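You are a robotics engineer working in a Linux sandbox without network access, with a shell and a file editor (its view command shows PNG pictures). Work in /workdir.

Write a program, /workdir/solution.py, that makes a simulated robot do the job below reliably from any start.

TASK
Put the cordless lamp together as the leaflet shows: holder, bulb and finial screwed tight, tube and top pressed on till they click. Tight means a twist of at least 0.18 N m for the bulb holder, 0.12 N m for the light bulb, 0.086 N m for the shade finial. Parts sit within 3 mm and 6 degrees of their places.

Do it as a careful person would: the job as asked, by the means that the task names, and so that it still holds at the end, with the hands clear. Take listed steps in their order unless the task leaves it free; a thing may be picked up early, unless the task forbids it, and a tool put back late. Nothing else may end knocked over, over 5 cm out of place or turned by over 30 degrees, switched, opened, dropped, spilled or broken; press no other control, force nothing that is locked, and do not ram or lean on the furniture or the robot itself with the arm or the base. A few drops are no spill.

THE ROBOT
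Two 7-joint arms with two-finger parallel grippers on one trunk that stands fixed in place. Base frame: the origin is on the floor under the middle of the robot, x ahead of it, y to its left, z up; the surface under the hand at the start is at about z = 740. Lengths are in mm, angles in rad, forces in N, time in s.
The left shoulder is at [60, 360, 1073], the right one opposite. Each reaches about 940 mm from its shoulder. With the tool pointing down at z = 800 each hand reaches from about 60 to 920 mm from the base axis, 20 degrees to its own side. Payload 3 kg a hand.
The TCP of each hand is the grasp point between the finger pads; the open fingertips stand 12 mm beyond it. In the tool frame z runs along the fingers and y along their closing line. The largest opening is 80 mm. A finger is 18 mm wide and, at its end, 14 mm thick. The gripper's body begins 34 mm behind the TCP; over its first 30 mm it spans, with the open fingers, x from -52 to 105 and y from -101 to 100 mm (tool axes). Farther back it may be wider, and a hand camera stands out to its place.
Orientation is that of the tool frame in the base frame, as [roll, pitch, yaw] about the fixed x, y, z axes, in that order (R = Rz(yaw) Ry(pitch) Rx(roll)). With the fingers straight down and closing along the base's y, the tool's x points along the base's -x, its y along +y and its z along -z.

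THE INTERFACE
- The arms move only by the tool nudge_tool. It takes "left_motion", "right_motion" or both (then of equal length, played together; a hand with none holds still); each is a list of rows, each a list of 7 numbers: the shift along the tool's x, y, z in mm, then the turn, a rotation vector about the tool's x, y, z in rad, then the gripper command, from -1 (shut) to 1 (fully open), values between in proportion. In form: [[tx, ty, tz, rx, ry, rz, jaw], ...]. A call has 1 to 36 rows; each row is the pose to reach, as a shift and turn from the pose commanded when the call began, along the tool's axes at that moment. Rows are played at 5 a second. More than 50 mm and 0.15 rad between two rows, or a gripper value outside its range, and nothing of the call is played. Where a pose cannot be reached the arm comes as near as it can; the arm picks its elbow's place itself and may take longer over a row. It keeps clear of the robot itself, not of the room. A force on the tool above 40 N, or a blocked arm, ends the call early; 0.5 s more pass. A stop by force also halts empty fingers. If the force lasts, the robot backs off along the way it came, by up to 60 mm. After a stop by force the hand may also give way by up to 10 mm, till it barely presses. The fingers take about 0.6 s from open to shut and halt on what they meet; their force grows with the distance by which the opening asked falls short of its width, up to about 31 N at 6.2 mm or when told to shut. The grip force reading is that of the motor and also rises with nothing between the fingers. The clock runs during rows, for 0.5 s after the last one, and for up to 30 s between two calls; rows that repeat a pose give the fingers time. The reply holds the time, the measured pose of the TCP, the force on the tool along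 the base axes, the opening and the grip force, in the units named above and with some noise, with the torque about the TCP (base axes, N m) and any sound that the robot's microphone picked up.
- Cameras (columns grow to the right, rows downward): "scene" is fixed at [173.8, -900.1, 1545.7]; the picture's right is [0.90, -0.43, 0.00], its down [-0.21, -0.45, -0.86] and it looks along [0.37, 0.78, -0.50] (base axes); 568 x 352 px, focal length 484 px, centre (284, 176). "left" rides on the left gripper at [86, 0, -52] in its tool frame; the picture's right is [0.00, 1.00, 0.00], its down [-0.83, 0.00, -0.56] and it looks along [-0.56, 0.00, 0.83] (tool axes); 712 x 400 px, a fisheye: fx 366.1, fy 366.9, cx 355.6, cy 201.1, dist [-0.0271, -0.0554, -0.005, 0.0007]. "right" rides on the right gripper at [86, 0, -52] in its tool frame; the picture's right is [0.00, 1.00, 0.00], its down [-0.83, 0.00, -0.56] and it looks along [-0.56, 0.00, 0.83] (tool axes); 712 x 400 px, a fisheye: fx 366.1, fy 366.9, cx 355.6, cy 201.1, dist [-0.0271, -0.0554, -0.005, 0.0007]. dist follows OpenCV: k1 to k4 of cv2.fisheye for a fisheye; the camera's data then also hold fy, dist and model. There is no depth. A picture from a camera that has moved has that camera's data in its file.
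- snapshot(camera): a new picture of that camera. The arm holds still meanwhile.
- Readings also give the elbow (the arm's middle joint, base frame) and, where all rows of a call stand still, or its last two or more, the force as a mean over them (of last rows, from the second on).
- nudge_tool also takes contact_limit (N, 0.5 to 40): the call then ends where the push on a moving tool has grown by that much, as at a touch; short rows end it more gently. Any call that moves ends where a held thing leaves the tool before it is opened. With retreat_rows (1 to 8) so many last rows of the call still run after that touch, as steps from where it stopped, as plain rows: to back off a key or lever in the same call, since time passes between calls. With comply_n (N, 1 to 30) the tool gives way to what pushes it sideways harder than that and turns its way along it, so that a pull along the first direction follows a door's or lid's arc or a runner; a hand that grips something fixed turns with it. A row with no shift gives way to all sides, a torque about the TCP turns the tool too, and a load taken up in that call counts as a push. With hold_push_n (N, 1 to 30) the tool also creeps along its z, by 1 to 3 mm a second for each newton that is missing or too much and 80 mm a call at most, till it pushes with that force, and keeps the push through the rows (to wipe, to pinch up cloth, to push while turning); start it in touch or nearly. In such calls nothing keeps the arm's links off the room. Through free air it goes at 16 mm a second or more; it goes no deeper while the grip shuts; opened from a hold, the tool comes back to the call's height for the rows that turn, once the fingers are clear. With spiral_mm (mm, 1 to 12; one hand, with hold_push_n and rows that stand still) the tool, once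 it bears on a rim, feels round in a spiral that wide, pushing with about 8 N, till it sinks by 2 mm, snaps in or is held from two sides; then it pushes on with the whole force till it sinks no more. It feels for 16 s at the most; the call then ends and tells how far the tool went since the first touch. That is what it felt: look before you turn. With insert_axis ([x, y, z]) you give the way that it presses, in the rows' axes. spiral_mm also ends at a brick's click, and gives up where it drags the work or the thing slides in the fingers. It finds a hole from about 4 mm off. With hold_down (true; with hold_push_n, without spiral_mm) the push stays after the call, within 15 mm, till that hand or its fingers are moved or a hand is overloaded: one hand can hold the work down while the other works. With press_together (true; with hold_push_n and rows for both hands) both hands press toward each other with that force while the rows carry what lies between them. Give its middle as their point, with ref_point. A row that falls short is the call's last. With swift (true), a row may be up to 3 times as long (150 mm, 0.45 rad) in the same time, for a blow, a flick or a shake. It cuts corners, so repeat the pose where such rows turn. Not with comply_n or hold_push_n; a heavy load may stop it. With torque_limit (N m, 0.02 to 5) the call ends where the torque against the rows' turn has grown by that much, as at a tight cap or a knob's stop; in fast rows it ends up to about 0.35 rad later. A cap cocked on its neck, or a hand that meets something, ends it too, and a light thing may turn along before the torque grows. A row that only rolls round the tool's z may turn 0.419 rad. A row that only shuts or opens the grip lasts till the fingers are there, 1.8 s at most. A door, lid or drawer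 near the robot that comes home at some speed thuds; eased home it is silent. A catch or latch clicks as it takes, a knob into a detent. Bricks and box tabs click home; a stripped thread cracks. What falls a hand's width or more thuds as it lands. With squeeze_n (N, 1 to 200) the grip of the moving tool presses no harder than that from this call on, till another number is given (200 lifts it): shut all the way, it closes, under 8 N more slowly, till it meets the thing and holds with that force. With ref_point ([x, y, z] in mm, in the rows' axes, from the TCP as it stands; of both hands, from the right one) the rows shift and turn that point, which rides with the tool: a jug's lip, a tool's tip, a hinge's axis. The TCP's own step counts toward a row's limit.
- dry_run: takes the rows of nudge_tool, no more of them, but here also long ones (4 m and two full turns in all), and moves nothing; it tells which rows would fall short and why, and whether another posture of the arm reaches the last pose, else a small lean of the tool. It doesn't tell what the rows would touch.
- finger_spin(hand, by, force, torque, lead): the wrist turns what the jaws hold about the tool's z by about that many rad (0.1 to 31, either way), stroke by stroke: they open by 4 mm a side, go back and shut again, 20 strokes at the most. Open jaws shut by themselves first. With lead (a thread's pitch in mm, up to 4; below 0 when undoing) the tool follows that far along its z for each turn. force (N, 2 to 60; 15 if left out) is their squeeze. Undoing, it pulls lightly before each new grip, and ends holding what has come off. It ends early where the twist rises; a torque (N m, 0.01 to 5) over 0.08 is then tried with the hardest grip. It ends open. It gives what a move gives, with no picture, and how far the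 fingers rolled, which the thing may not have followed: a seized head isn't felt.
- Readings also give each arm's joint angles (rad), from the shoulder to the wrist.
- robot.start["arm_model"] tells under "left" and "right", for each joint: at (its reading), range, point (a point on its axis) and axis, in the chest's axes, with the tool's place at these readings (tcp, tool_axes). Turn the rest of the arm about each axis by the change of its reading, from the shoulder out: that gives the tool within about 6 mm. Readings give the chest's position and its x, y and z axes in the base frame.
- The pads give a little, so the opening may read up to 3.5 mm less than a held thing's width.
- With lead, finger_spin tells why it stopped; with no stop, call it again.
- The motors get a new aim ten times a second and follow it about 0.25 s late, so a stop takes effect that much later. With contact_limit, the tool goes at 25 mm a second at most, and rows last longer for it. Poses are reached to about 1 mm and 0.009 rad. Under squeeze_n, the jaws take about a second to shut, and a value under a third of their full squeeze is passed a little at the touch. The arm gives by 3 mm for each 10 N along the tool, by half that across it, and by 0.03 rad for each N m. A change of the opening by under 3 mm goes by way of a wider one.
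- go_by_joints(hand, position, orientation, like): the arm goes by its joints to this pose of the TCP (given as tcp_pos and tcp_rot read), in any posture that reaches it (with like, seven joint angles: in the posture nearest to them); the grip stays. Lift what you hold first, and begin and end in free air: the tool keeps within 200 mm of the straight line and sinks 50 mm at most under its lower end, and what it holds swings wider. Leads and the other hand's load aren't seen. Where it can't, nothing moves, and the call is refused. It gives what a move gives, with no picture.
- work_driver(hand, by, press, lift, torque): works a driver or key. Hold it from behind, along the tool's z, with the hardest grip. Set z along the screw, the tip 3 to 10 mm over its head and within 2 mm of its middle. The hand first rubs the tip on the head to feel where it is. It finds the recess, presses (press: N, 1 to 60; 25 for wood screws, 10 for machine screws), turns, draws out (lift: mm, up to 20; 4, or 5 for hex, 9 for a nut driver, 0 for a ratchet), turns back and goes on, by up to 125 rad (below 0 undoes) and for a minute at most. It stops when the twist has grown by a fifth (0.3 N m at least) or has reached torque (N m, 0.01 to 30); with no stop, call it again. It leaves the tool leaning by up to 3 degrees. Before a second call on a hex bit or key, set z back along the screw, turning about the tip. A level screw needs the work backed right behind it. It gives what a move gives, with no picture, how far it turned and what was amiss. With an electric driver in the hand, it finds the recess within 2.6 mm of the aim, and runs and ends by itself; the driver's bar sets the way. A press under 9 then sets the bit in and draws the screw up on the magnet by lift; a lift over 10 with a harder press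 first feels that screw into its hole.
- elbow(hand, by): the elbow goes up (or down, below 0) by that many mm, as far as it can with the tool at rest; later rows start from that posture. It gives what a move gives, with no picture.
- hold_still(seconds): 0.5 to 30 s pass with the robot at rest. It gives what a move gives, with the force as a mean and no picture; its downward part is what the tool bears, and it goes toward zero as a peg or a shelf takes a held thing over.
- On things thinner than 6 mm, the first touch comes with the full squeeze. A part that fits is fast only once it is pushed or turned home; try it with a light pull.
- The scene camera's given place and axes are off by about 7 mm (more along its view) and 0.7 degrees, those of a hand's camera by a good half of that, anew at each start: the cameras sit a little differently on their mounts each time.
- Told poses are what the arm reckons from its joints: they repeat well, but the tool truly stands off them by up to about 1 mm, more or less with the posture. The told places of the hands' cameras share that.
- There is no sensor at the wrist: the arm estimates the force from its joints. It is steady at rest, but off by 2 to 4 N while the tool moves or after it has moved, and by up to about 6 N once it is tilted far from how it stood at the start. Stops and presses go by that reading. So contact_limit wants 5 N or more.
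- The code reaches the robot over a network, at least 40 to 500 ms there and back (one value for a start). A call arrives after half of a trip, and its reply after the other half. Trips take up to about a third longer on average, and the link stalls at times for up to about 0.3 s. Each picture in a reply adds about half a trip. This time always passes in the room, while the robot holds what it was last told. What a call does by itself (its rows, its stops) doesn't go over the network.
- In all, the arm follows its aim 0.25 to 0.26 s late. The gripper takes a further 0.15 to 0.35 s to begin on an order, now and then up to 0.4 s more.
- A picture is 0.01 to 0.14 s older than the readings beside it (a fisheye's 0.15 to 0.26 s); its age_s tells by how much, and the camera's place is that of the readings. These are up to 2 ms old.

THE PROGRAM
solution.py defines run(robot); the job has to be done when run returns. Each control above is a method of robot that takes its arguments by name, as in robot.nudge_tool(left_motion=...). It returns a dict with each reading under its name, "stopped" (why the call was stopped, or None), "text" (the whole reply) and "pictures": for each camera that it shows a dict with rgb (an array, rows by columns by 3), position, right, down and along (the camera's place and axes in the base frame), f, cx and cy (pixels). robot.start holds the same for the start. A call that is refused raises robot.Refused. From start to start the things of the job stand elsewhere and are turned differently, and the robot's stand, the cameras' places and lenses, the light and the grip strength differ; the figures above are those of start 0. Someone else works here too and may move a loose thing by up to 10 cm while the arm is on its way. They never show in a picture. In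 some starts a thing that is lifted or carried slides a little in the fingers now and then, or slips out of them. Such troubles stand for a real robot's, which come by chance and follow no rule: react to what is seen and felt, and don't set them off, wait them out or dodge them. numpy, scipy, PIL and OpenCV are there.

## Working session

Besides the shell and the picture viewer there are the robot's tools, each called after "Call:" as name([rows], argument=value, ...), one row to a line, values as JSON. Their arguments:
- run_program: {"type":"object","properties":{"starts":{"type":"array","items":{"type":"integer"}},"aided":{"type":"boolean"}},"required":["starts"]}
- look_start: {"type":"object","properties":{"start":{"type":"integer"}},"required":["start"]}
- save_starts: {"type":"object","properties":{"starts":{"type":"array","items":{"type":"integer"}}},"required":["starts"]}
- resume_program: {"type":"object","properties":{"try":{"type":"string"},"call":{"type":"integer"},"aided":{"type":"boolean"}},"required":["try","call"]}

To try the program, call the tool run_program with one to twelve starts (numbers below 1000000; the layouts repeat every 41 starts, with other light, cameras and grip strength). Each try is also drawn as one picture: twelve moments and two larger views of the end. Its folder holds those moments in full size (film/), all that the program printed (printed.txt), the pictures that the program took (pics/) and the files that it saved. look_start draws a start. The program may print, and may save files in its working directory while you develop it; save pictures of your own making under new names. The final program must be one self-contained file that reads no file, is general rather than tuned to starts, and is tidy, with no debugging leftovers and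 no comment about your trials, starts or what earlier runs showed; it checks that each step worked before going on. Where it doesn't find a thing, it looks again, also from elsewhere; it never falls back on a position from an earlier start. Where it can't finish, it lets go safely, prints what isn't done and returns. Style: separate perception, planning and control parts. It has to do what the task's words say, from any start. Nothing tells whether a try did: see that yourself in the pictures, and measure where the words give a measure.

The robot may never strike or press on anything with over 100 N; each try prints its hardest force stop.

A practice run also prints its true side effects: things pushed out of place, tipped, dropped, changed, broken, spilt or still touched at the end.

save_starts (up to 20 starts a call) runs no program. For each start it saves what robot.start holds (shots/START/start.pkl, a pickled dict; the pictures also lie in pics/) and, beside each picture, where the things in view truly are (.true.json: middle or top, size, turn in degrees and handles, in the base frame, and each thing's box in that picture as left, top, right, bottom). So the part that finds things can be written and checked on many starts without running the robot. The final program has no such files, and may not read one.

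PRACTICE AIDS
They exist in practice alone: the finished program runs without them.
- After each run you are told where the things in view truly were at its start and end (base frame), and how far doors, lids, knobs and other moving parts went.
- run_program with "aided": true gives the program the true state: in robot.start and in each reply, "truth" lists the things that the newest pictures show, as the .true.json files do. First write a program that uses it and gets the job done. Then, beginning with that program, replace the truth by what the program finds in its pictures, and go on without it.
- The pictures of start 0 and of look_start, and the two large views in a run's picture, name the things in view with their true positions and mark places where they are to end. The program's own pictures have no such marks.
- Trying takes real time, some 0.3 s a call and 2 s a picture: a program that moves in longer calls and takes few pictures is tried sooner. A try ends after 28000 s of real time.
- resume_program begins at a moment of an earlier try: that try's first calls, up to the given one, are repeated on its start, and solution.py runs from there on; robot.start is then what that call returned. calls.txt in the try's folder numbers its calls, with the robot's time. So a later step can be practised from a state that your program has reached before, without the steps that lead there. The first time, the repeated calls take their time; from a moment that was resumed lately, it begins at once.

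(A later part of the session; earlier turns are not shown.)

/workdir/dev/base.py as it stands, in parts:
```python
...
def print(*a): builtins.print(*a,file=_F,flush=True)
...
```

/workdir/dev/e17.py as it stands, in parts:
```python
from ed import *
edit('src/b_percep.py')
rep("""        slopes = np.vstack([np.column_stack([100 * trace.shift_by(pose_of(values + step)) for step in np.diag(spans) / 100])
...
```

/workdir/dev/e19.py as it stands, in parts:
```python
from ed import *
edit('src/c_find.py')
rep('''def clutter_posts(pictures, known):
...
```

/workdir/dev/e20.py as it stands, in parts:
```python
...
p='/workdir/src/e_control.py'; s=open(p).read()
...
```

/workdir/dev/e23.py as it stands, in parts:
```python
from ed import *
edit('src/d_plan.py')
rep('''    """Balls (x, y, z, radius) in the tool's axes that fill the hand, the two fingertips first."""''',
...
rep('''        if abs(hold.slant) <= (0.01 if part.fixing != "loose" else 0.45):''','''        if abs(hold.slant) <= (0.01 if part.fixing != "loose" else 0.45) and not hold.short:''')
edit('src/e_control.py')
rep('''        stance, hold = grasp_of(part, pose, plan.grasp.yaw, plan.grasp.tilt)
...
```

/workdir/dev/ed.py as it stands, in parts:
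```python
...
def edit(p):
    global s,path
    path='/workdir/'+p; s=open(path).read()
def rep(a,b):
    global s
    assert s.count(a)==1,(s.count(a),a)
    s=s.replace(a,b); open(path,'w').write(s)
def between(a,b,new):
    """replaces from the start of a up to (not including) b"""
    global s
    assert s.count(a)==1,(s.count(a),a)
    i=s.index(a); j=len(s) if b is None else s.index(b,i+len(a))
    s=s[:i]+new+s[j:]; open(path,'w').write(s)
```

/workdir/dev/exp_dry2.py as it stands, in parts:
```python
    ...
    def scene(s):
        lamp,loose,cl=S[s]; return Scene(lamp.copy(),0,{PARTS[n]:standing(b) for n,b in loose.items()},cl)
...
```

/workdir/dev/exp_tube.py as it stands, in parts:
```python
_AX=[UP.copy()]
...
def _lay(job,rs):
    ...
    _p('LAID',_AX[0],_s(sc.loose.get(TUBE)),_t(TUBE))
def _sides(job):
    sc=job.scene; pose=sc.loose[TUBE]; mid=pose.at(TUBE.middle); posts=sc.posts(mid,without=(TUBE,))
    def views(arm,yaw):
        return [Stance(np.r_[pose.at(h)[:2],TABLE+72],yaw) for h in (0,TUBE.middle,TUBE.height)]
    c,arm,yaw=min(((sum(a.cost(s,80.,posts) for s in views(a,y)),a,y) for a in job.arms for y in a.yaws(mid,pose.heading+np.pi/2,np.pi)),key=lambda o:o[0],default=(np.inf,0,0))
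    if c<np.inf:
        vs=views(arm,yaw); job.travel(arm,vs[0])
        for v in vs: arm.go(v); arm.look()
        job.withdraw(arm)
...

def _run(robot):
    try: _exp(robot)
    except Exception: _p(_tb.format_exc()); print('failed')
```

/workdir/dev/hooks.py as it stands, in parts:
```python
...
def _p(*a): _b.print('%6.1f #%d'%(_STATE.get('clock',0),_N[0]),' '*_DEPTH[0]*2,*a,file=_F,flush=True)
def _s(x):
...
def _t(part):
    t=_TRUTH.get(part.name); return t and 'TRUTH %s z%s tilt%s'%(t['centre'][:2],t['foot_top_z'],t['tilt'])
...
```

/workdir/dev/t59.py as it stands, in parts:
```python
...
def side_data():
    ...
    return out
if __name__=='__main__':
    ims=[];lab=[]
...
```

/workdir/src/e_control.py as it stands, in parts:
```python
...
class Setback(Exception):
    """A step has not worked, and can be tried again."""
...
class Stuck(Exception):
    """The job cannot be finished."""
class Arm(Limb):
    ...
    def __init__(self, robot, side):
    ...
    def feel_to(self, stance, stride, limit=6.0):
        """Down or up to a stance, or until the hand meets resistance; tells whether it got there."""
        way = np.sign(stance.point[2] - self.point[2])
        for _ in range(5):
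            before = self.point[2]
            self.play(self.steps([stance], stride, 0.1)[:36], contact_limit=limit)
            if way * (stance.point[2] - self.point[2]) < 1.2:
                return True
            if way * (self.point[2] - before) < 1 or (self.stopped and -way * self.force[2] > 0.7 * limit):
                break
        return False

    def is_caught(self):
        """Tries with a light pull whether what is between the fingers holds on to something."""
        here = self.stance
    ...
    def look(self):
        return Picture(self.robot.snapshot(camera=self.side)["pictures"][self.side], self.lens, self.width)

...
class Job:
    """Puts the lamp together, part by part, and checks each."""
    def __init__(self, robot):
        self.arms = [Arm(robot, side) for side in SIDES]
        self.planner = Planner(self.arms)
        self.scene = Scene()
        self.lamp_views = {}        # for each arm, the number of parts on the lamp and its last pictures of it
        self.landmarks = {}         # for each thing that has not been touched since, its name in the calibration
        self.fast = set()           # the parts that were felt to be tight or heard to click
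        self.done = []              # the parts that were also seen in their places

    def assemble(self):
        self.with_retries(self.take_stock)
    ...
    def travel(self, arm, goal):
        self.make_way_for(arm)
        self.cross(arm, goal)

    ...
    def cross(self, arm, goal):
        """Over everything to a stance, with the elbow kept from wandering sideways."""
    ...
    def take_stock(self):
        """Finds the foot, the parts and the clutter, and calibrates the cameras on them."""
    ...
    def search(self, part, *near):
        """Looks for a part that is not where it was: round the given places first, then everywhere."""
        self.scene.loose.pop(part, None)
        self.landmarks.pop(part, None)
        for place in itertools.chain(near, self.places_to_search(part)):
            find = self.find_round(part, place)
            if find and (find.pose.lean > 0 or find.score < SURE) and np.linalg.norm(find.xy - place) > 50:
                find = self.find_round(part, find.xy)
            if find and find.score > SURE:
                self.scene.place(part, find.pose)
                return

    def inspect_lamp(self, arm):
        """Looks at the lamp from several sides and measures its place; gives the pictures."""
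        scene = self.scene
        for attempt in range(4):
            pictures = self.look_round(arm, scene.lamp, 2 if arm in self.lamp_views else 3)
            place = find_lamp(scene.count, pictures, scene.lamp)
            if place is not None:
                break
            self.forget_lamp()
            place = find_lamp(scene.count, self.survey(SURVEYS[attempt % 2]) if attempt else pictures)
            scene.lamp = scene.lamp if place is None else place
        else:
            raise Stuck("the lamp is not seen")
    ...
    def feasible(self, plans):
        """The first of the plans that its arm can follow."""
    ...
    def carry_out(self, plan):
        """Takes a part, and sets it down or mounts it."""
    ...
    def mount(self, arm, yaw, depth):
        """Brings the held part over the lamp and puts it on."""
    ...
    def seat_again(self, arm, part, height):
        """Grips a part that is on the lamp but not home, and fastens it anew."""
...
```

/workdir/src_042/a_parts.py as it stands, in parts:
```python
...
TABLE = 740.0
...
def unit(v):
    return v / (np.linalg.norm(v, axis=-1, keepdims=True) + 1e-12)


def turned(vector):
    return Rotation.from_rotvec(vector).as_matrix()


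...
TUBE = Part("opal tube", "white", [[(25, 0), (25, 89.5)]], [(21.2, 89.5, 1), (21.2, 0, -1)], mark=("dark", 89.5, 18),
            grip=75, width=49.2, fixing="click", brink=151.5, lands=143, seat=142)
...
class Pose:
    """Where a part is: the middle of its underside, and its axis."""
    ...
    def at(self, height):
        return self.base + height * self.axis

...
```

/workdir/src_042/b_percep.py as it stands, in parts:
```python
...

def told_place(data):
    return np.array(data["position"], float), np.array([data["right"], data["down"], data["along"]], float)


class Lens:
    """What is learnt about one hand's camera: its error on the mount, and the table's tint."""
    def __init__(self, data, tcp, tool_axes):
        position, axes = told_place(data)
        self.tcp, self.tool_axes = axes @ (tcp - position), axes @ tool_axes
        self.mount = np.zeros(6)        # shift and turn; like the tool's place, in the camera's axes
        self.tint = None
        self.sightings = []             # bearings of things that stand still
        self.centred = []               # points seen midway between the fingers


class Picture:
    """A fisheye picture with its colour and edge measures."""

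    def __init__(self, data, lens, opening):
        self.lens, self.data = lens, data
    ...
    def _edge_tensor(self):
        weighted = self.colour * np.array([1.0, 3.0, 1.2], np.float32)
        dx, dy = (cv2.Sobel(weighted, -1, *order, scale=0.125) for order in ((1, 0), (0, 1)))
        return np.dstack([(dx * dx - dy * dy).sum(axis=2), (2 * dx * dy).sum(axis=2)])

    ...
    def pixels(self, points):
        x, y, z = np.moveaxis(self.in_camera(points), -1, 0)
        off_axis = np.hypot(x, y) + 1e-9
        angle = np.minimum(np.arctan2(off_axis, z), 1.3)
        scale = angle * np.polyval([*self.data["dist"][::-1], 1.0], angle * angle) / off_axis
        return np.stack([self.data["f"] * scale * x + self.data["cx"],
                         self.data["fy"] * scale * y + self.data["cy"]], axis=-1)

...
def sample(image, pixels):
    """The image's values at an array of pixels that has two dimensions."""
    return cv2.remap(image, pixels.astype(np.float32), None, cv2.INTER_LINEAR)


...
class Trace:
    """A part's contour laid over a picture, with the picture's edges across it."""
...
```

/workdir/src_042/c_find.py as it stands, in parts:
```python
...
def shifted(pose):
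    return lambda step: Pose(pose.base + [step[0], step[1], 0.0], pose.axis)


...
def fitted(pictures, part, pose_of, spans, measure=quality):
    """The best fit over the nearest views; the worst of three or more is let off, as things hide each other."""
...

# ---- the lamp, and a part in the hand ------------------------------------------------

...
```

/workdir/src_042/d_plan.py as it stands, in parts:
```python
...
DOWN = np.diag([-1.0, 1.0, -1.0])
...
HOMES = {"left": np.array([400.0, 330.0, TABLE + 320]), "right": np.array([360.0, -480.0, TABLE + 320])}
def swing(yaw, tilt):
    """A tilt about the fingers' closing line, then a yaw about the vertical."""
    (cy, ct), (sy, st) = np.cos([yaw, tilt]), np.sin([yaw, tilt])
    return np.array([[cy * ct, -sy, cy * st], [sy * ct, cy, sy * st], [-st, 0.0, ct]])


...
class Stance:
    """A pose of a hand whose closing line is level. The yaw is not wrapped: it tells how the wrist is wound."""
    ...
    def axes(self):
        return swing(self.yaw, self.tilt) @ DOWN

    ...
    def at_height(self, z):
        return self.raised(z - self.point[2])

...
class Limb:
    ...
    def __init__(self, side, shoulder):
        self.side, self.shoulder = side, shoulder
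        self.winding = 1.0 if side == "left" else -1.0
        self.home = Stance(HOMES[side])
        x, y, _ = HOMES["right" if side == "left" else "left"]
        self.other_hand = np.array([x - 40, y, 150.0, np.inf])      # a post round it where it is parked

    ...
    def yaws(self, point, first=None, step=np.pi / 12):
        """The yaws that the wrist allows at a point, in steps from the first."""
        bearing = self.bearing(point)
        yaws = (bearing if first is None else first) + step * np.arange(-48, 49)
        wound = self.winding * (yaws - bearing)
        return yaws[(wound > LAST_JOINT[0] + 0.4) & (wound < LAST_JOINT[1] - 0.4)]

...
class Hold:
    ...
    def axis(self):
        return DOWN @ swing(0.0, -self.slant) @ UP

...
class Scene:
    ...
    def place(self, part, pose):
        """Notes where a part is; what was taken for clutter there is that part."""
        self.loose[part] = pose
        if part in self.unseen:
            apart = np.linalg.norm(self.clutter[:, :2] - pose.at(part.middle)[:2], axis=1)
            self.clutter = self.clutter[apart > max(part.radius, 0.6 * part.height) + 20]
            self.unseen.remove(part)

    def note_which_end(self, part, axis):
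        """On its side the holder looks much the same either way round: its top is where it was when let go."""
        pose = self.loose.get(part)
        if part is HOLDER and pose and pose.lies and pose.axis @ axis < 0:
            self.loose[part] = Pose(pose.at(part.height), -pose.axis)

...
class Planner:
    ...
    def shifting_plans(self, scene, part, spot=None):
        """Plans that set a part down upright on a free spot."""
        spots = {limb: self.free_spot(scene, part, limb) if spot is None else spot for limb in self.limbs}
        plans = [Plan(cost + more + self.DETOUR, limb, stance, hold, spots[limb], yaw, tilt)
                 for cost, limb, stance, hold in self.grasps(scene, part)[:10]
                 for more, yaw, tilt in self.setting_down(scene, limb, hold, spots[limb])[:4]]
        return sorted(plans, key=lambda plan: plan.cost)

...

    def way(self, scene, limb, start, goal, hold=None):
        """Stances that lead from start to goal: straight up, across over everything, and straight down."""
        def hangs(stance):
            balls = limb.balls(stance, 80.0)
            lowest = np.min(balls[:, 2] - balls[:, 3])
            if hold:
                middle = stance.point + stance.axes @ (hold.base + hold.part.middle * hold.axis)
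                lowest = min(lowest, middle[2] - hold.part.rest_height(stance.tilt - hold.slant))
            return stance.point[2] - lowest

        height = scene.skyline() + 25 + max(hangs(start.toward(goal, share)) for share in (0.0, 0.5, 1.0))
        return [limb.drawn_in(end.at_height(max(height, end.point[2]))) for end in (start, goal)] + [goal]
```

View /workdir/view/a.png

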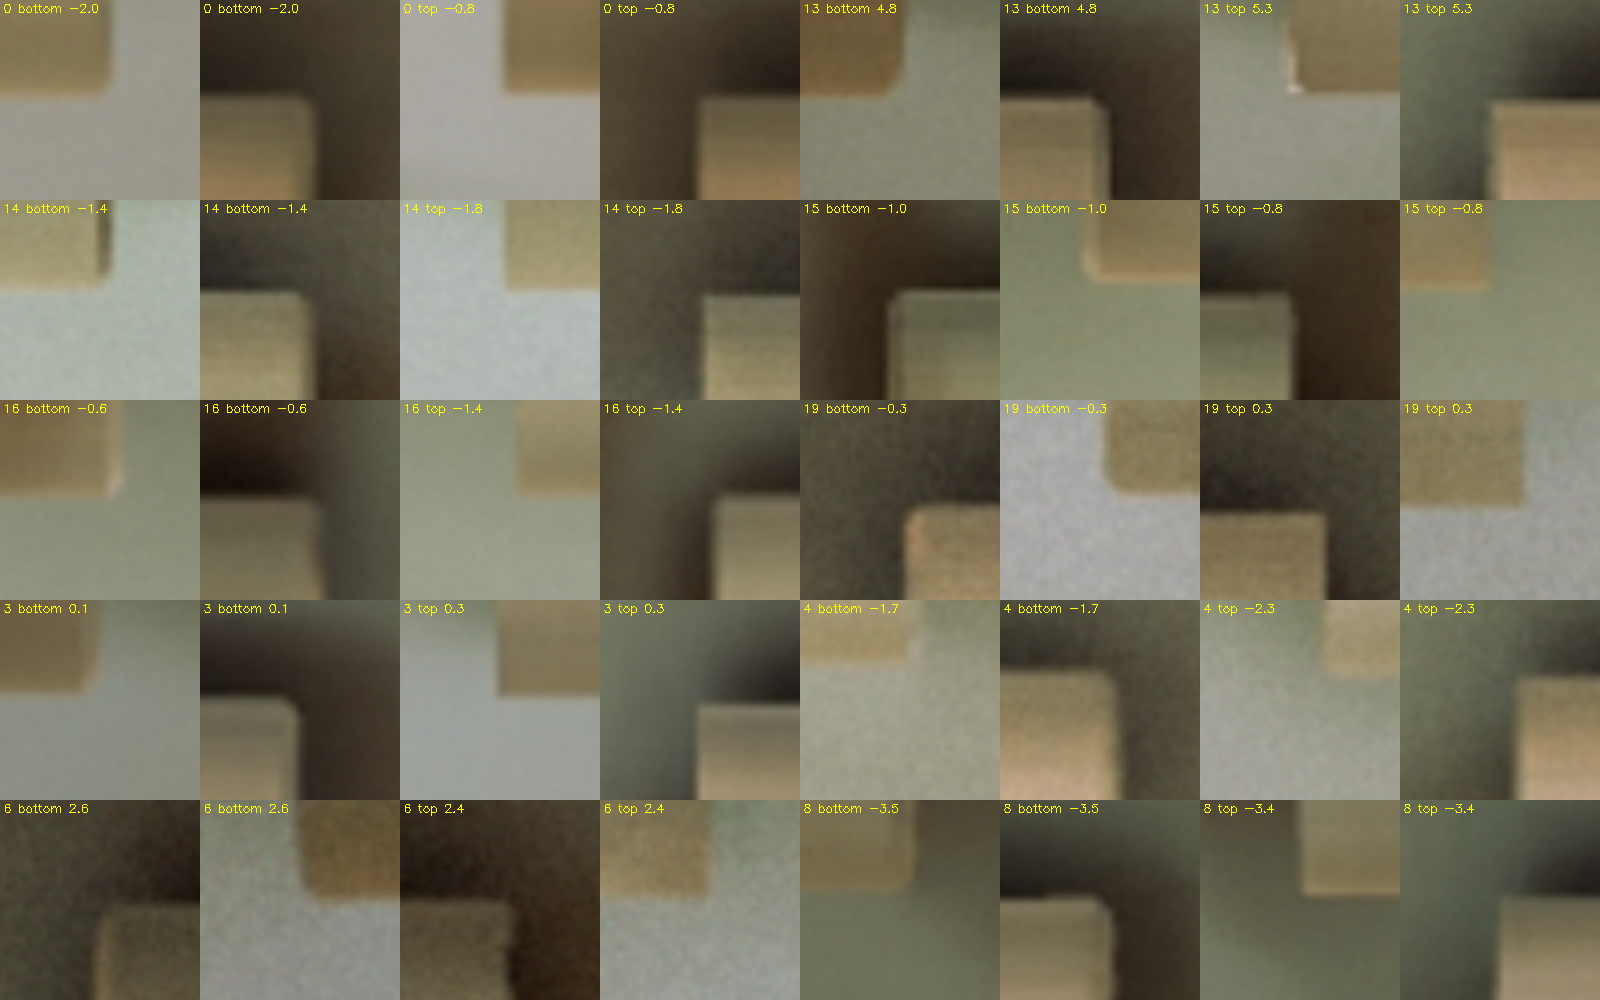

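```bash
cd /workdir/dev; cat > t60.py <<'E'
from t59 import *
def patches(pic,pose,end,refit=True):
    if refit: pose=fitted([pic],TUBE,shifted(pose),[5,5],Trace.support).pose
    c=pose.at(end); inward=np.sign(TUBE.middle-end)*pose.axis
    across=unit(np.cross(pose.axis,pic.eye-c)); toward=np.cross(across,pose.axis); sin=TUBE.radius/((pic.eye-c)@toward)
    mm=np.arange(-3,7,0.1)
    for s in (-1,1):
        out=sin*toward+s*np.sqrt(1-sin**2)*across
        pts=c+TUBE.radius*out+mm[:,None,None]*inward-mm[:,None]*out
        px=pic.pixels(pts)
        yield mm,cv2.remap(pic.colour*np.array([1,3,1.2],'f4'),px.astype('f4'),None,cv2.INTER_CUBIC),cv2.remap(pic.data['rgb'].astype('f4'),px.astype('f4'),None,cv2.INTER_CUBIC)
def measures(mm,P,sig):
    da,db=(ndimage.gaussian_filter(P,(sig,sig,0),order=o) for o in((1,0,0),(0,1,0)))
    E,F=np.linalg.norm(da,axis=2),np.linalg.norm(db,axis=2)
    a0=np.argmax(E[:60,-40:].mean(1)); b0=np.argmax(F[-40:,:60].mean(0))
    k=np.arange(-10,16); D=np.linalg.norm(da+db,axis=2)
    ia,ib=np.clip(a0+k,0,99),np.clip(b0+k,0,99)
    m1=k[np.argmax(D[ia,ib])]/10
    w=D[ia,ib]**4; m2=(w@k)/w.sum()/10
    W=np.exp(-0.5*((np.arange(100)[:,None]-a0-4)**2+(np.arange(100)-b0-4)**2)/6**2)
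    m3=(W*2*(da*db).sum(2)).sum()/(W*(E**2+F**2)).sum()
    return m1,m2,m3,(a0-30)/10,(b0-30)/10,E[a0,-40:].mean(),F[-40:,b0].mean()
if __name__=='__main__':
  D=side_data()
  for which,sig in ((0,1.5),(1,2.5)):
    print(which,sig)
    for name,pose,pics in D:
        R=np.array([[measures(p[0],p[1+which],sig) for p in patches(pic,pose,h)] for pic,h in((pics[0],0),(pics[2],TUBE.height))])
        print(name.rjust(3),*('%s %s d=%.2f |'%(R[0,:,j],R[1,:,j],R[0,:,j].mean()-R[1,:,j].mean()) for j in range(3)),abs(R[...,3:5]).max())
E
python3 t60.py
```

```text
0 1.5
  0 [0.6 0.6] [0.3 0.4] d=0.25 | [0.57 0.63] [0.26 0.4 ] d=0.27 | [0.77 0.72] [0.45 0.41] d=0.32 | 0.3
 13 [0.8 0.7] [0.8 0.4] d=0.15 | [0.77 0.73] [0.77 0.4 ] d=0.16 | [0.85 0.8 ] [0.66 0.28] d=0.36 | 0.6
 14 [0.6 0.8] [0.2 0.2] d=0.50 | [0.55 0.77] [0.24 0.2 ] d=0.44 | [0.73 0.76] [0.45 0.21] d=0.42 | 1.5
 15 [0.5 0.6] [0.5 0.3] d=0.15 | [0.57 0.68] [0.48 0.32] d=0.23 | [0.8  0.82] [0.6  0.47] d=0.28 | 0.6
 16 [0.5 0.6] [0.4 0.6] d=0.05 | [0.82 0.65] [0.36 0.54] d=0.28 | [0.78 0.2 ] [0.5  0.57] d=-0.05 | 0.1
 19 [0.6 0.6] [0.3 0.2] d=0.35 | [0.57 0.57] [0.31 0.19] d=0.32 | [0.64 0.8 ] [0.34 0.36] d=0.37 | 0.5
  3 [0.6 0.6] [0.3 0.3] d=0.30 | [0.63 0.65] [0.27 0.33] d=0.34 | [0.84 0.84] [0.39 0.16] d=0.56 | 1.2
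  4 [0.5 0.7] [0.2 0.3] d=0.35 | [0.49 0.7 ] [0.26 0.38] d=0.28 | [0.49 0.8 ] [0.57 0.46] d=0.12 | 1.4
  6 [0.8 0.8] [0.3 0.3] d=0.50 | [0.79 0.82] [0.32 0.33] d=0.49 | [0.46 0.8 ] [0.47 0.56] d=0.11 | 0.5
  8 [0.5 0.5] [0.4 0.4] d=0.10 | [0.47 0.55] [0.36 0.47] d=0.10 | [0.51 0.84] [0.4  0.34] d=0.31 | 0.4
1 2.5
  0 [0.5 0.6] [0.3 0.3] d=0.25 | [0.54 0.59] [0.27 0.31] d=0.27 | [0.76 0.73] [0.46 0.34] d=0.34 | 0.2
 13 [0.8 0.6] [0.5 0.3] d=0.30 | [0.82 0.61] [0.54 0.3 ] d=0.30 | [0.89 0.78] [0.62 0.1 ] d=0.47 | 0.5
 14 [0.6 0.7] [0.2 0.1] d=0.50 | [0.6  0.74] [0.27 0.13] d=0.47 | [0.64 0.81] [0.48 0.15] d=0.42 | 1.4
 15 [0.5 0.2] [0.2 0.3] d=0.10 | [ 0.55 -0.02] [0.23 0.12] d=0.09 | [0.75 0.59] [0.48 0.04] d=0.41 | 1.3
 16 [0.2 0.4] [0.3 0.4] d=-0.05 | [0.17 0.4 ] [0.34 0.44] d=-0.10 | [0.47 0.45] [0.51 0.53] d=-0.06 | 1.2
 19 [0.5 0.5] [0.3 0.2] d=0.25 | [0.5  0.53] [0.26 0.22] d=0.28 | [0.66 0.77] [0.29 0.32] d=0.41 | 0.6
  3 [1.  0.5] [0.2 0.2] d=0.55 | [0.91 0.54] [0.21 0.18] d=0.53 | [0.87 0.8 ] [0.34 0.07] d=0.63 | 1.3
  4 [1.1 0.6] [0.2 0.3] d=0.60 | [1.04 0.57] [0.37 0.26] d=0.49 | [0.2  0.79] [0.32 0.24] d=0.22 | 1.5
  6 [0.7 0.7] [0.2 0.2] d=0.50 | [0.72 0.69] [0.23 0.28] d=0.46 | [0.75 0.79] [0.43 0.48] d=0.31 | 0.4
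  8 [0.6 0.5] [0.3 0.3] d=0.25 | [0.53 0.53] [0.27 0.31] d=0.23 | [0.13 0.84] [0.3  0.04] d=0.32 | 0.3
```

```bash
cd /workdir/dev; cat > t61.py <<'E'
from t60 import *
D=side_data()
PP=[[list(patches(pic,pose,h)) for pic,h in((pics[0],0),(pics[2],TUBE.height))] for name,pose,pics in D]
def meas(P,sig,r0,r1,pw):
    da,db=(ndimage.gaussian_filter(P,(sig,sig,0),order=o) for o in((1,0,0),(0,1,0)))
    E,F=np.linalg.norm(da,axis=2),np.linalg.norm(db,axis=2)
    a0=np.argmax(E[:60,-40:].mean(1)); b0=np.argmax(F[-40:,:60].mean(0))
    if r0:
        k=np.arange(-12,13)
        def cen(v,c): w=v[np.clip(c+k,0,99)]**pw; return c+w@k/w.sum()
        a1=cen(E[:,b0+r0:b0+r1].mean(1),a0); b1=cen(F[a0+r0:a0+r1].mean(0),b0)
    else: a1,b1=a0,b0
    k=np.arange(-10,16); Dg=np.linalg.norm(da+db,axis=2)
    w=ndimage.map_coordinates(Dg,[a1+k,b1+k],order=1)**pw
    W=np.exp(-0.5*((np.arange(100)[:,None]-a1-4)**2+(np.arange(100)-b1-4)**2)/6**2)
    return (w@k)/w.sum()/10,(W*2*(da*db).sum(2)).sum()/(W*(E**2+F**2)).sum()
for sig in (1.5,):
  for r0,r1 in ((0,0),(15,30),(20,40)):
    for pw in (2,4,8):
      for sc in ([1,1,1],[1,1,2],[0.5,1,2]):
        R=np.array([[[meas(p[1]*np.array(sc,'f4'),sig,r0,r1,pw) for p in e] for e in s] for s in PP])
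        d=R[:,0].mean(1)-R[:,1].mean(1)
        print(sig,r0,r1,pw,sc,*('%.2f min %.2f z %.1f |'%(v.mean(),v.min(),v.mean()/v.std()) for v in (d[:,0],d[:,1],d.sum(1))))
E
python3 t61.py
```

```text
1.5 0 0 2 [1, 1, 1] 0.27 min 0.04 z 2.4 | 0.28 min -0.05 z 1.7 | 0.55 min 0.24 z 2.7 |
1.5 0 0 2 [1, 1, 2] 0.26 min 0.03 z 2.4 | 0.26 min -0.08 z 1.6 | 0.52 min 0.23 z 2.8 |
1.5 0 0 2 [0.5, 1, 2] 0.22 min -0.05 z 1.5 | 0.18 min -0.18 z 1.0 | 0.40 min -0.02 z 1.9 |
1.5 0 0 4 [1, 1, 1] 0.29 min 0.10 z 2.6 | 0.28 min -0.05 z 1.7 | 0.57 min 0.24 z 2.9 |
1.5 0 0 4 [1, 1, 2] 0.29 min 0.09 z 2.6 | 0.26 min -0.08 z 1.6 | 0.55 min 0.27 z 3.1 |
1.5 0 0 4 [0.5, 1, 2] 0.25 min -0.02 z 1.6 | 0.18 min -0.18 z 1.0 | 0.43 min 0.03 z 2.2 |
1.5 0 0 8 [1, 1, 1] 0.29 min 0.13 z 2.7 | 0.28 min -0.05 z 1.7 | 0.57 min 0.20 z 2.9 |
1.5 0 0 8 [1, 1, 2] 0.30 min 0.12 z 2.8 | 0.26 min -0.08 z 1.6 | 0.56 min 0.30 z 3.3 |
1.5 0 0 8 [0.5, 1, 2] 0.27 min 0.00 z 1.7 | 0.18 min -0.18 z 1.0 | 0.45 min 0.06 z 2.3 |
1.5 15 30 2 [1, 1, 1] 0.24 min 0.17 z 5.1 | 0.28 min -0.02 z 1.7 | 0.51 min 0.19 z 2.7 |
1.5 15 30 2 [1, 1, 2] 0.22 min 0.08 z 4.0 | 0.26 min -0.04 z 1.7 | 0.48 min 0.15 z 2.6 |
1.5 15 30 2 [0.5, 1, 2] 0.20 min 0.02 z 2.7 | 0.19 min -0.12 z 1.2 | 0.39 min -0.03 z 2.1 |
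1.5 15 30 4 [1, 1, 1] 0.26 min 0.17 z 4.6 | 0.28 min -0.03 z 1.7 | 0.54 min 0.15 z 2.5 |
1.5 15 30 4 [1, 1, 2] 0.25 min 0.07 z 3.8 | 0.26 min -0.05 z 1.6 | 0.51 min 0.12 z 2.5 |
1.5 15 30 4 [0.5, 1, 2] 0.23 min 0.01 z 2.9 | 0.20 min -0.13 z 1.2 | 0.42 min -0.04 z 2.1 |
1.5 15 30 8 [1, 1, 1] 0.27 min 0.16 z 4.1 | 0.28 min -0.03 z 1.7 | 0.55 min 0.13 z 2.5 |
1.5 15 30 8 [1, 1, 2] 0.26 min 0.07 z 3.7 | 0.26 min -0.06 z 1.6 | 0.52 min 0.12 z 2.5 |
1.5 15 30 8 [0.5, 1, 2] 0.24 min 0.01 z 2.8 | 0.20 min -0.13 z 1.2 | 0.44 min -0.06 z 2.1 |
1.5 20 40 2 [1, 1, 1] 0.24 min 0.15 z 4.3 | 0.28 min -0.05 z 1.7 | 0.52 min 0.16 z 2.7 |
1.5 20 40 2 [1, 1, 2] 0.23 min 0.12 z 4.1 | 0.26 min -0.06 z 1.6 | 0.49 min 0.18 z 2.7 |
1.5 20 40 2 [0.5, 1, 2] 0.20 min 0.03 z 2.8 | 0.18 min -0.14 z 1.1 | 0.38 min -0.01 z 2.0 |
1.5 20 40 4 [1, 1, 1] 0.27 min 0.17 z 4.2 | 0.28 min -0.06 z 1.6 | 0.55 min 0.10 z 2.6 |
1.5 20 40 4 [1, 1, 2] 0.26 min 0.13 z 4.2 | 0.26 min -0.07 z 1.6 | 0.52 min 0.18 z 2.7 |
1.5 20 40 4 [0.5, 1, 2] 0.24 min 0.05 z 2.9 | 0.18 min -0.14 z 1.0 | 0.42 min 0.00 z 2.3 |
1.5 20 40 8 [1, 1, 1] 0.28 min 0.14 z 3.8 | 0.28 min -0.06 z 1.6 | 0.56 min 0.08 z 2.5 |
1.5 20 40 8 [1, 1, 2] 0.27 min 0.13 z 4.4 | 0.26 min -0.07 z 1.6 | 0.54 min 0.19 z 2.7 |
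1.5 20 40 8 [0.5, 1, 2] 0.26 min 0.06 z 3.0 | 0.19 min -0.13 z 1.1 | 0.45 min 0.01 z 2.3 |
```

```bash
cd /workdir/dev; cat > t62.py <<'E'
from t59 import *
def corner_rounding(picture, part, pose, end, PW=4, ST=(((3, 7), 3.0), ((1.5, 3), 1.2)),sig=1.5):
    def edge(starts, way, reach):
        run = np.arange(-reach, reach, 0.1)
        colours = sample(picture.colour, picture.pixels(starts[:, None] + run[:, None] * way))*np.array([1.0, 3.0, 1.2])
        change = np.linalg.norm(ndimage.gaussian_filter1d(colours, sig, axis=1, order=1), axis=2).mean(axis=0)
        return np.average(run, weights=change ** PW + 1e-20)

    centre = fitted([picture], part, shifted(pose), [5, 5], Trace.support).pose.at(end)
    along, sight = np.sign(part.middle - end) * pose.axis, centre - picture.eye
    grazing = np.arccos(part.radius / np.linalg.norm(sight))
    cuts = []
    for side in (-1, 1):
        inward = turned(side * grazing * along) @ unit(sight - (sight @ along) * along)
        corner = centre - part.radius * inward
        for stretch, reach in ST:
            for way, other in ((along, inward), (inward, along)):
                corner = corner + way * edge(corner + np.linspace(*stretch, 12)[:, None] * other, way, reach)
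        cuts.append(edge(corner[None], along + inward, 1.5))
    return np.mean(cuts)
if __name__=='__main__':
  D=side_data()
  for PW in (2,3,4,6):
    for ST in ((((3, 7), 3.0), ((1.5, 3), 1.2)),(((3, 7), 3.0), ((1.5, 3), 1.5)),(((3, 6), 2.5), ((2, 4), 1.5),((1.5, 3), 1.2))):
        R=np.array([[corner_rounding(pic,TUBE,pose,h,PW,ST) for pic,h in((pics[0],0),(pics[2],TUBE.height))] for name,pose,pics in D])
        d=R[:,0]-R[:,1]; print(PW,d,'z %.1f'%(d.mean()/d.std()),R[:,0].min().round(2),R[:,1].max().round(2))
E
python3 t62.py
```

```text
2 [0.25 0.25 0.29 0.18 0.17 0.26 0.33 0.13 0.18 0.16] z 3.6 0.45 0.4
2 [0.25 0.25 0.26 0.17 0.16 0.26 0.33 0.13 0.15 0.18] z 3.5 0.43 0.38
2 [0.25 0.26 0.29 0.18 0.17 0.26 0.33 0.11 0.17 0.17] z 3.3 0.42 0.38
3 [0.26 0.27 0.33 0.19 0.18 0.29 0.33 0.15 0.23 0.22] z 4.1 0.49 0.39
3 [0.26 0.28 0.31 0.18 0.16 0.28 0.33 0.15 0.22 0.22] z 3.9 0.48 0.38
3 [0.26 0.28 0.33 0.19 0.17 0.29 0.33 0.14 0.23 0.22] z 3.9 0.48 0.39
4 [0.26 0.29 0.35 0.2  0.18 0.3  0.33 0.16 0.26 0.24] z 4.3 0.5 0.4
4 [0.26 0.3  0.34 0.19 0.16 0.3  0.34 0.16 0.25 0.24] z 4.1 0.5 0.4
4 [0.26 0.3  0.35 0.19 0.17 0.3  0.34 0.16 0.26 0.24] z 4.0 0.5 0.39
6 [0.26 0.3  0.36 0.2  0.18 0.3  0.34 0.16 0.27 0.26] z 4.2 0.5 0.4
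6 [0.26 0.31 0.36 0.2  0.16 0.3  0.33 0.16 0.27 0.26] z 4.0 0.5 0.4
6 [0.26 0.31 0.37 0.2  0.17 0.3  0.34 0.16 0.27 0.26] z 4.1 0.5 0.4
```

```bash
cd /workdir; for f in runs/0[23]*/out.txt runs/04[0-2]*/out.txt; do n=$(grep -c "> seat_again" $f); [ $n -gt 0 ] && echo $f $n $(grep "> seat_again" $f | awk '{print $6,$7}' | sort | uniq -c); done; cat dev/ed.py
```

```text
runs/025_start13/out.txt 2 1 bulb holder 1 opal tube
runs/025_start14/out.txt 3 1 light bulb 1 shade finial 1 studded top
runs/041_start183/out.txt 1 1 light bulb
s=path=None
def edit(p):
    global s,path
    path='/workdir/'+p; s=open(path).read()
def rep(a,b):
    global s
    assert s.count(a)==1,(s.count(a),a)
    s=s.replace(a,b); open(path,'w').write(s)
def between(a,b,new):
    """replaces from the start of a up to (not including) b"""
    global s
    assert s.count(a)==1,(s.count(a),a)
    i=s.index(a); j=len(s) if b is None else s.index(b,i+len(a))
    s=s[:i]+new+s[j:]; open(path,'w').write(s)
```

```bash
cd /workdir/dev; cat > /tmp/e.py <<'E'
from ed import *
edit('src/c_find.py')
rep('''# ---- the lamp, and a part in the hand ---''','''def edge_along(picture, starts, way, reach):
    """How far from its start the colour changes most on a line; the mean over lines that run side by side."""
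    run = np.arange(-reach, reach, 0.1)
    colours = sample(picture.colour, picture.pixels(starts[:, None] + run[:, None] * way)) * EDGE_WEIGHTS
    change = np.linalg.norm(ndimage.gaussian_filter1d(colours, 1.5, axis=1, order=1), axis=2).mean(axis=0)
    return np.average(run, weights=change ** 4 + 1e-20)


def bevel(picture, part, pose, end):
    """How far the corners of a tube's outline are cut off at an end that the picture shows edge on."""
    centre = fitted([picture], part, shifted(pose), [5, 5], Trace.support).pose.at(end)
    along, sight = np.sign(part.middle - end) * pose.axis, centre - picture.eye
    grazing, cuts = np.arccos(part.radius / np.linalg.norm(sight)), []
    for side in (-1, 1):
        inward = turned(side * grazing * along) @ unit(sight - (sight @ along) * along)
        corner = centre - part.radius * inward
        for nearest, reach in ((3.0, 3.0), (1.5, 1.2)):
            for way, other in ((along, inward), (inward, along)):
                starts = corner + nearest * np.linspace(1, 2, 12)[:, None] * other
                corner = corner + way * edge_along(picture, starts, way, reach)
        cuts.append(edge_along(picture, corner[None], along + inward, 1.5))
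    return np.mean(cuts)


# ---- the lamp, and a part in the hand ---''')
edit('src/b_percep.py')
rep('''def told_place(data):''','''EDGE_WEIGHTS = np.array([1.0, 3.0, 1.2], np.float32)        # of brightness, redness and blueness


def told_place(data):''')
rep('''        weighted = self.colour * np.array([1.0, 3.0, 1.2], np.float32)
        dx, dy = (cv2.Sobel(weighted, -1,''','''        dx, dy = (cv2.Sobel(self.colour * EDGE_WEIGHTS, -1,''')
edit('src/d_plan.py')
rep('''    def note_which_end(self, part, axis):''','''    def swap_ends(self, part):
        pose = self.loose[part]
        self.loose[part] = Pose(pose.at(part.height), -pose.axis)

    def note_which_end(self, part, axis):''')
rep('''pose.axis @ axis < 0:
            self.loose[part] = Pose(pose.at(part.height), -pose.axis)''','''pose.axis @ axis < 0:
            self.swap_ends(part)''')
rep('''    def way(self, scene, limb, start, goal, hold=None):''','''    def views_of_ends(self, scene, part):
        """An arm and its two stances from which the ends of a lying part are seen closely and edge on, if any."""
        pose, best = scene.loose[part], (np.inf, None, [])
        posts = scene.posts(pose.base)
        for limb, height, askew in itertools.product(self.limbs, (72, 100, 130), (-0.5, 0.0, 0.5)):
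            for yaw in limb.yaws(pose.base, pose.heading + np.pi / 2 + askew, np.pi):
                eye = swing(yaw, 0.0) @ DOWN @ limb.eye
                over = (pose.at(end) - (eye @ pose.axis) * pose.axis for end in (0.0, part.height))
                stances = [Stance(point, yaw).at_height(TABLE + height) for point in over]
                cost = sum(limb.cost(stance, 80.0, posts) for stance in stances) + height / 4 + 10 * abs(askew)
                best = min(best, (cost, limb, stances), key=lambda option: option[0])
        return best[1:]

    def way(self, scene, limb, start, goal, hold=None):''')
rep('''        self.home = Stance(HOMES[side])
''','''        self.home = Stance(HOMES[side])
''')
edit('src/e_control.py')
rep('''                self.scene.place(part, find.pose)
                return
''','''                self.scene.place(part, find.pose)
                if part is TUBE and find.pose.lies:
                    self.tell_ends_apart(part)
                return

    def tell_ends_apart(self, part):
        """The underside of the tube is the end with the bevelled edge."""
        arm, stances = self.planner.views_of_ends(self.scene, part)
        bevels = []
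        for stance, end in zip(stances, (0.0, part.height)):
            self.travel(arm, stance)
            bevels.append(bevel(arm.look(), part, self.scene.loose[part], end))
        if bevels and bevels[0] < bevels[1]:
            self.scene.swap_ends(part)
''')
rep('''        self.done = []              # the parts that were also seen in their places
''','''        self.done = []              # the parts that were also seen in their places
        self.reseated = []          # a part for each time that it was fastened anew
''')
rep('''            return True
        self.seat_again(arm, part, height)
        raise Setback(f"the {part.name} does not sit fast in its place")
''','''            return True
        if self.reseated.count(part) == 3:
            raise Stuck(f"the {part.name} does not sit fast in its place")
        self.reseated.append(part)
        self.seat_again(arm, part, height)
        return False
''')
E
python3 /tmp/e.py 2>&1 || PYTHONPATH=. python3 /tmp/e.py; grep -n "class Limb" -A12 ../src/d_plan.py
```

```text
Traceback (most recent call last):
  File "/tmp/e.py", line 1, in <module>
    from ed import *
ModuleNotFoundError: No module named 'ed'
73:class Limb:
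74-    """The geometry of one arm."""
75-
76-    def __init__(self, side, shoulder):
77-        self.side, self.shoulder = side, shoulder
78-        self.winding = 1.0 if side == "left" else -1.0
79-        self.home = Stance(HOMES[side])
80-        x, y, _ = HOMES["right" if side == "left" else "left"]
81-        self.other_hand = np.array([x - 40, y, 150.0, np.inf])      # a post round it where it is parked
82-
83-    def bearing(self, point):
84-        return float(np.arctan2(point[1] - self.shoulder[1], point[0] - self.shoulder[0]))
85-
```

```bash
cd /workdir/dev; grep -n "Limb(" *.py | head; cat > /tmp/e.py <<'E'
from ed import *
edit('src/b_percep.py')
rep('''        self.centred = []               # points seen midway between the fingers
''','''        self.centred = []               # points seen midway between the fingers

    @property
    def place(self):
        """Where the camera is, in the tool's axes."""
        return (self.mount[:3] - self.tcp) @ self.tool_axes
''')
edit('src/d_plan.py')
between('''        for limb, height, askew in itertools.product''','''                cost = sum(limb.cost(stance, 80.0''','''        for limb, height, askew in itertools.product(self.limbs, (100, 130, 160), (-0.5, 0.0, 0.5)):
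            for yaw in limb.yaws(pose.base, pose.heading + np.pi / 2 + askew, np.pi):
                to_end = swing(yaw, 0.0) @ DOWN @ limb.lens.place + height * swing(yaw - askew, 0.0) @ [0.6, 0, -1]
                stances = [Stance(pose.at(end) - to_end, yaw) for end in (0.0, part.height)]
''')
rep('''    def __init__(self, side, shoulder):
        self.side, self.shoulder = side, shoulder
''','''    def __init__(self, side, shoulder, lens=None):
        self.side, self.shoulder, self.lens = side, shoulder, lens
''')
E
PYTHONPATH=. python3 /tmp/e.py; sed -n 20,36p ../src/e_control.py
```

```text
t14.py:3:limbs=[Limb('left',np.array([60,360,1073.])),Limb('right',np.array([60,-360,1073.]))]
t17.py:3:limbs={'left':Limb('left',np.array([60,360,1073.])),'right':Limb('right',np.array([60,-360,1073.]))}
t18.py:2:limbs={'left':Limb('left',np.array([60,360,1073.])),'right':Limb('right',np.array([60,-360,1073.]))}
t21.py:3:limbs=[Limb('left',np.array([60,360,1073.])),Limb('right',np.array([60,-360,1073.]))]
t41.py:8:limbs=[Limb('left',np.array([60,360,1073.])),Limb('right',np.array([60,-360,1073.]))]


class Arm(Limb):
    """Moves one hand, and takes pictures with its camera."""
    GIVE = 0.6          # mm by which the arm yields to each newton that it presses with

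    def __init__(self, robot, side):
        start = robot.start
        shoulder = np.array(start["arm_model"][side]["point"][0])
        super().__init__(side, start["chest position"] + shoulder @ np.array(start["chest axes"]))
        self.robot, self.jaw, self.hold, self.clicks = robot, 1.0, None, 0
        self.read(start)
        self.aim = self.point, self.axes
        self.lens = Lens(start["pictures"][side], self.point, self.axes)

    def read(self, reply):
        self.point = np.array(reply[f"{self.side}_tcp_pos"], float)
```

```bash
cd /workdir/dev; cat > /tmp/e.py <<'E'
from ed import *
edit('src/d_plan.py')
rep('shoulder, lens=None):','shoulder, lens):')
edit('src/e_control.py')
between('''        shoulder = np.array(start["arm_model"]''','''
    def read(self, reply):''','''        self.robot, self.side, self.jaw, self.hold, self.clicks = robot, side, 1.0, None, 0
        self.read(start)
        self.aim = self.point, self.axes
        shoulder = start["chest position"] + start["arm_model"][side]["point"][0] @ np.array(start["chest axes"])
        super().__init__(side, shoulder, Lens(start["pictures"][side], self.point, self.axes))
''')
E
PYTHONPATH=. python3 /tmp/e.py; sed -i 's/1073\.\]))/1073.]),None)/g' t14.py t17.py t18.py t21.py t41.py; head -12 sim.py
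python3 - <<'E'
s=open('exp_tube.py').read()
i=s.index('def _sides'); j=s.index('def _run(robot)')
s=s[:i]+'''_bevel=bevel
def bevel(pic,part,pose,end):
    r=_bevel(pic,part,pose,end); true_bottom=(pose.axis@_AX[0]>0)==(end==0)
    _p('BEVEL','bottom' if true_bottom else 'top','%.2f'%r,'eye %.0f'%(pic.eye[2]-765),'off %.1f'%((pic.eye-pose.at(end))@pose.axis)); return r
def _sides(job):
    sc=job.scene; pose=sc.loose[TUBE]; posts=sc.posts(pose.base)
    for height,askew in ((130,0.),(160,0.),(100,0.5),(130,-0.5)):
        best=np.inf,None,[]
        for limb in job.arms:
            for yaw in limb.yaws(pose.base, pose.heading + np.pi / 2 + askew, np.pi):
                to_end = swing(yaw, 0.0) @ DOWN @ limb.lens.place + height * swing(yaw - askew, 0.0) @ [0.6, 0, -1]
                stances = [Stance(pose.at(end) - to_end, yaw) for end in (0.0, TUBE.height)]
                best=min(best,(sum(limb.cost(s, 80.0, posts) for s in stances),limb,stances),key=lambda o:o[0])
        _p('VIEW',height,askew,best[0])
        for k,(s,end) in enumerate(zip(best[2],(0.,TUBE.height))):
            (best[1].go if k else lambda s:job.travel(best[1],s))(s); bevel(best[1].look(),TUBE,pose,end)
def _exp(robot):
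    rs=np.random.RandomState(int(robot.start['right_tcp_pos'][0]))
    job=Job(robot); job.take_stock(); sc=job.scene
    _AX.append('lay'); _lay(job,rs)
    _p('VERDICT','right' if sc.loose[TUBE].axis@_AX[0]>0 else 'WRONG')
    _AX.append('side'); _sides(job)
    _AX.append('right'); job.carry_out(job.feasible(job.planner.shifting_plans(sc,TUBE)))
    _p('STOOD',_s(sc.loose.get(TUBE)),_t(TUBE))

'''+s[j:]
open('exp_tube2.py','w').write(s)
E
cd ..; python3 dev/build.py hooks exp_tube2; awk 'length>120' src/*.py
```

```text
from t21 import *
import sys
LAY=pickle.load(open('layouts.pkl','rb'))
REL={p:np.array([S[k][1][p.name][:2]-S[k][0] for k in range(41)]) for p in ORDER}
def base_scene(s):
    sc=scene(s); sc.clutter=sc.clutter[sc.clutter[:,0]>410]; return sc
def free(sc,p,xy,g=23):
    if xy[0]<385 or min(np.linalg.norm(xy-l.shoulder[:2]) for l in limbs)>880: return False
    po=np.vstack([sc.clutter,*(posts_of(*t) for t in sc.things((p,)))])
    return (np.linalg.norm(po[:,:2]-xy,axis=1)-po[:,2]-p.radius).min()>g
def random_scene(seed):
    rs=np.random.RandomState(seed); sc=base_scene(rs.randint(41)); sc.loose={}
2064 lines
```

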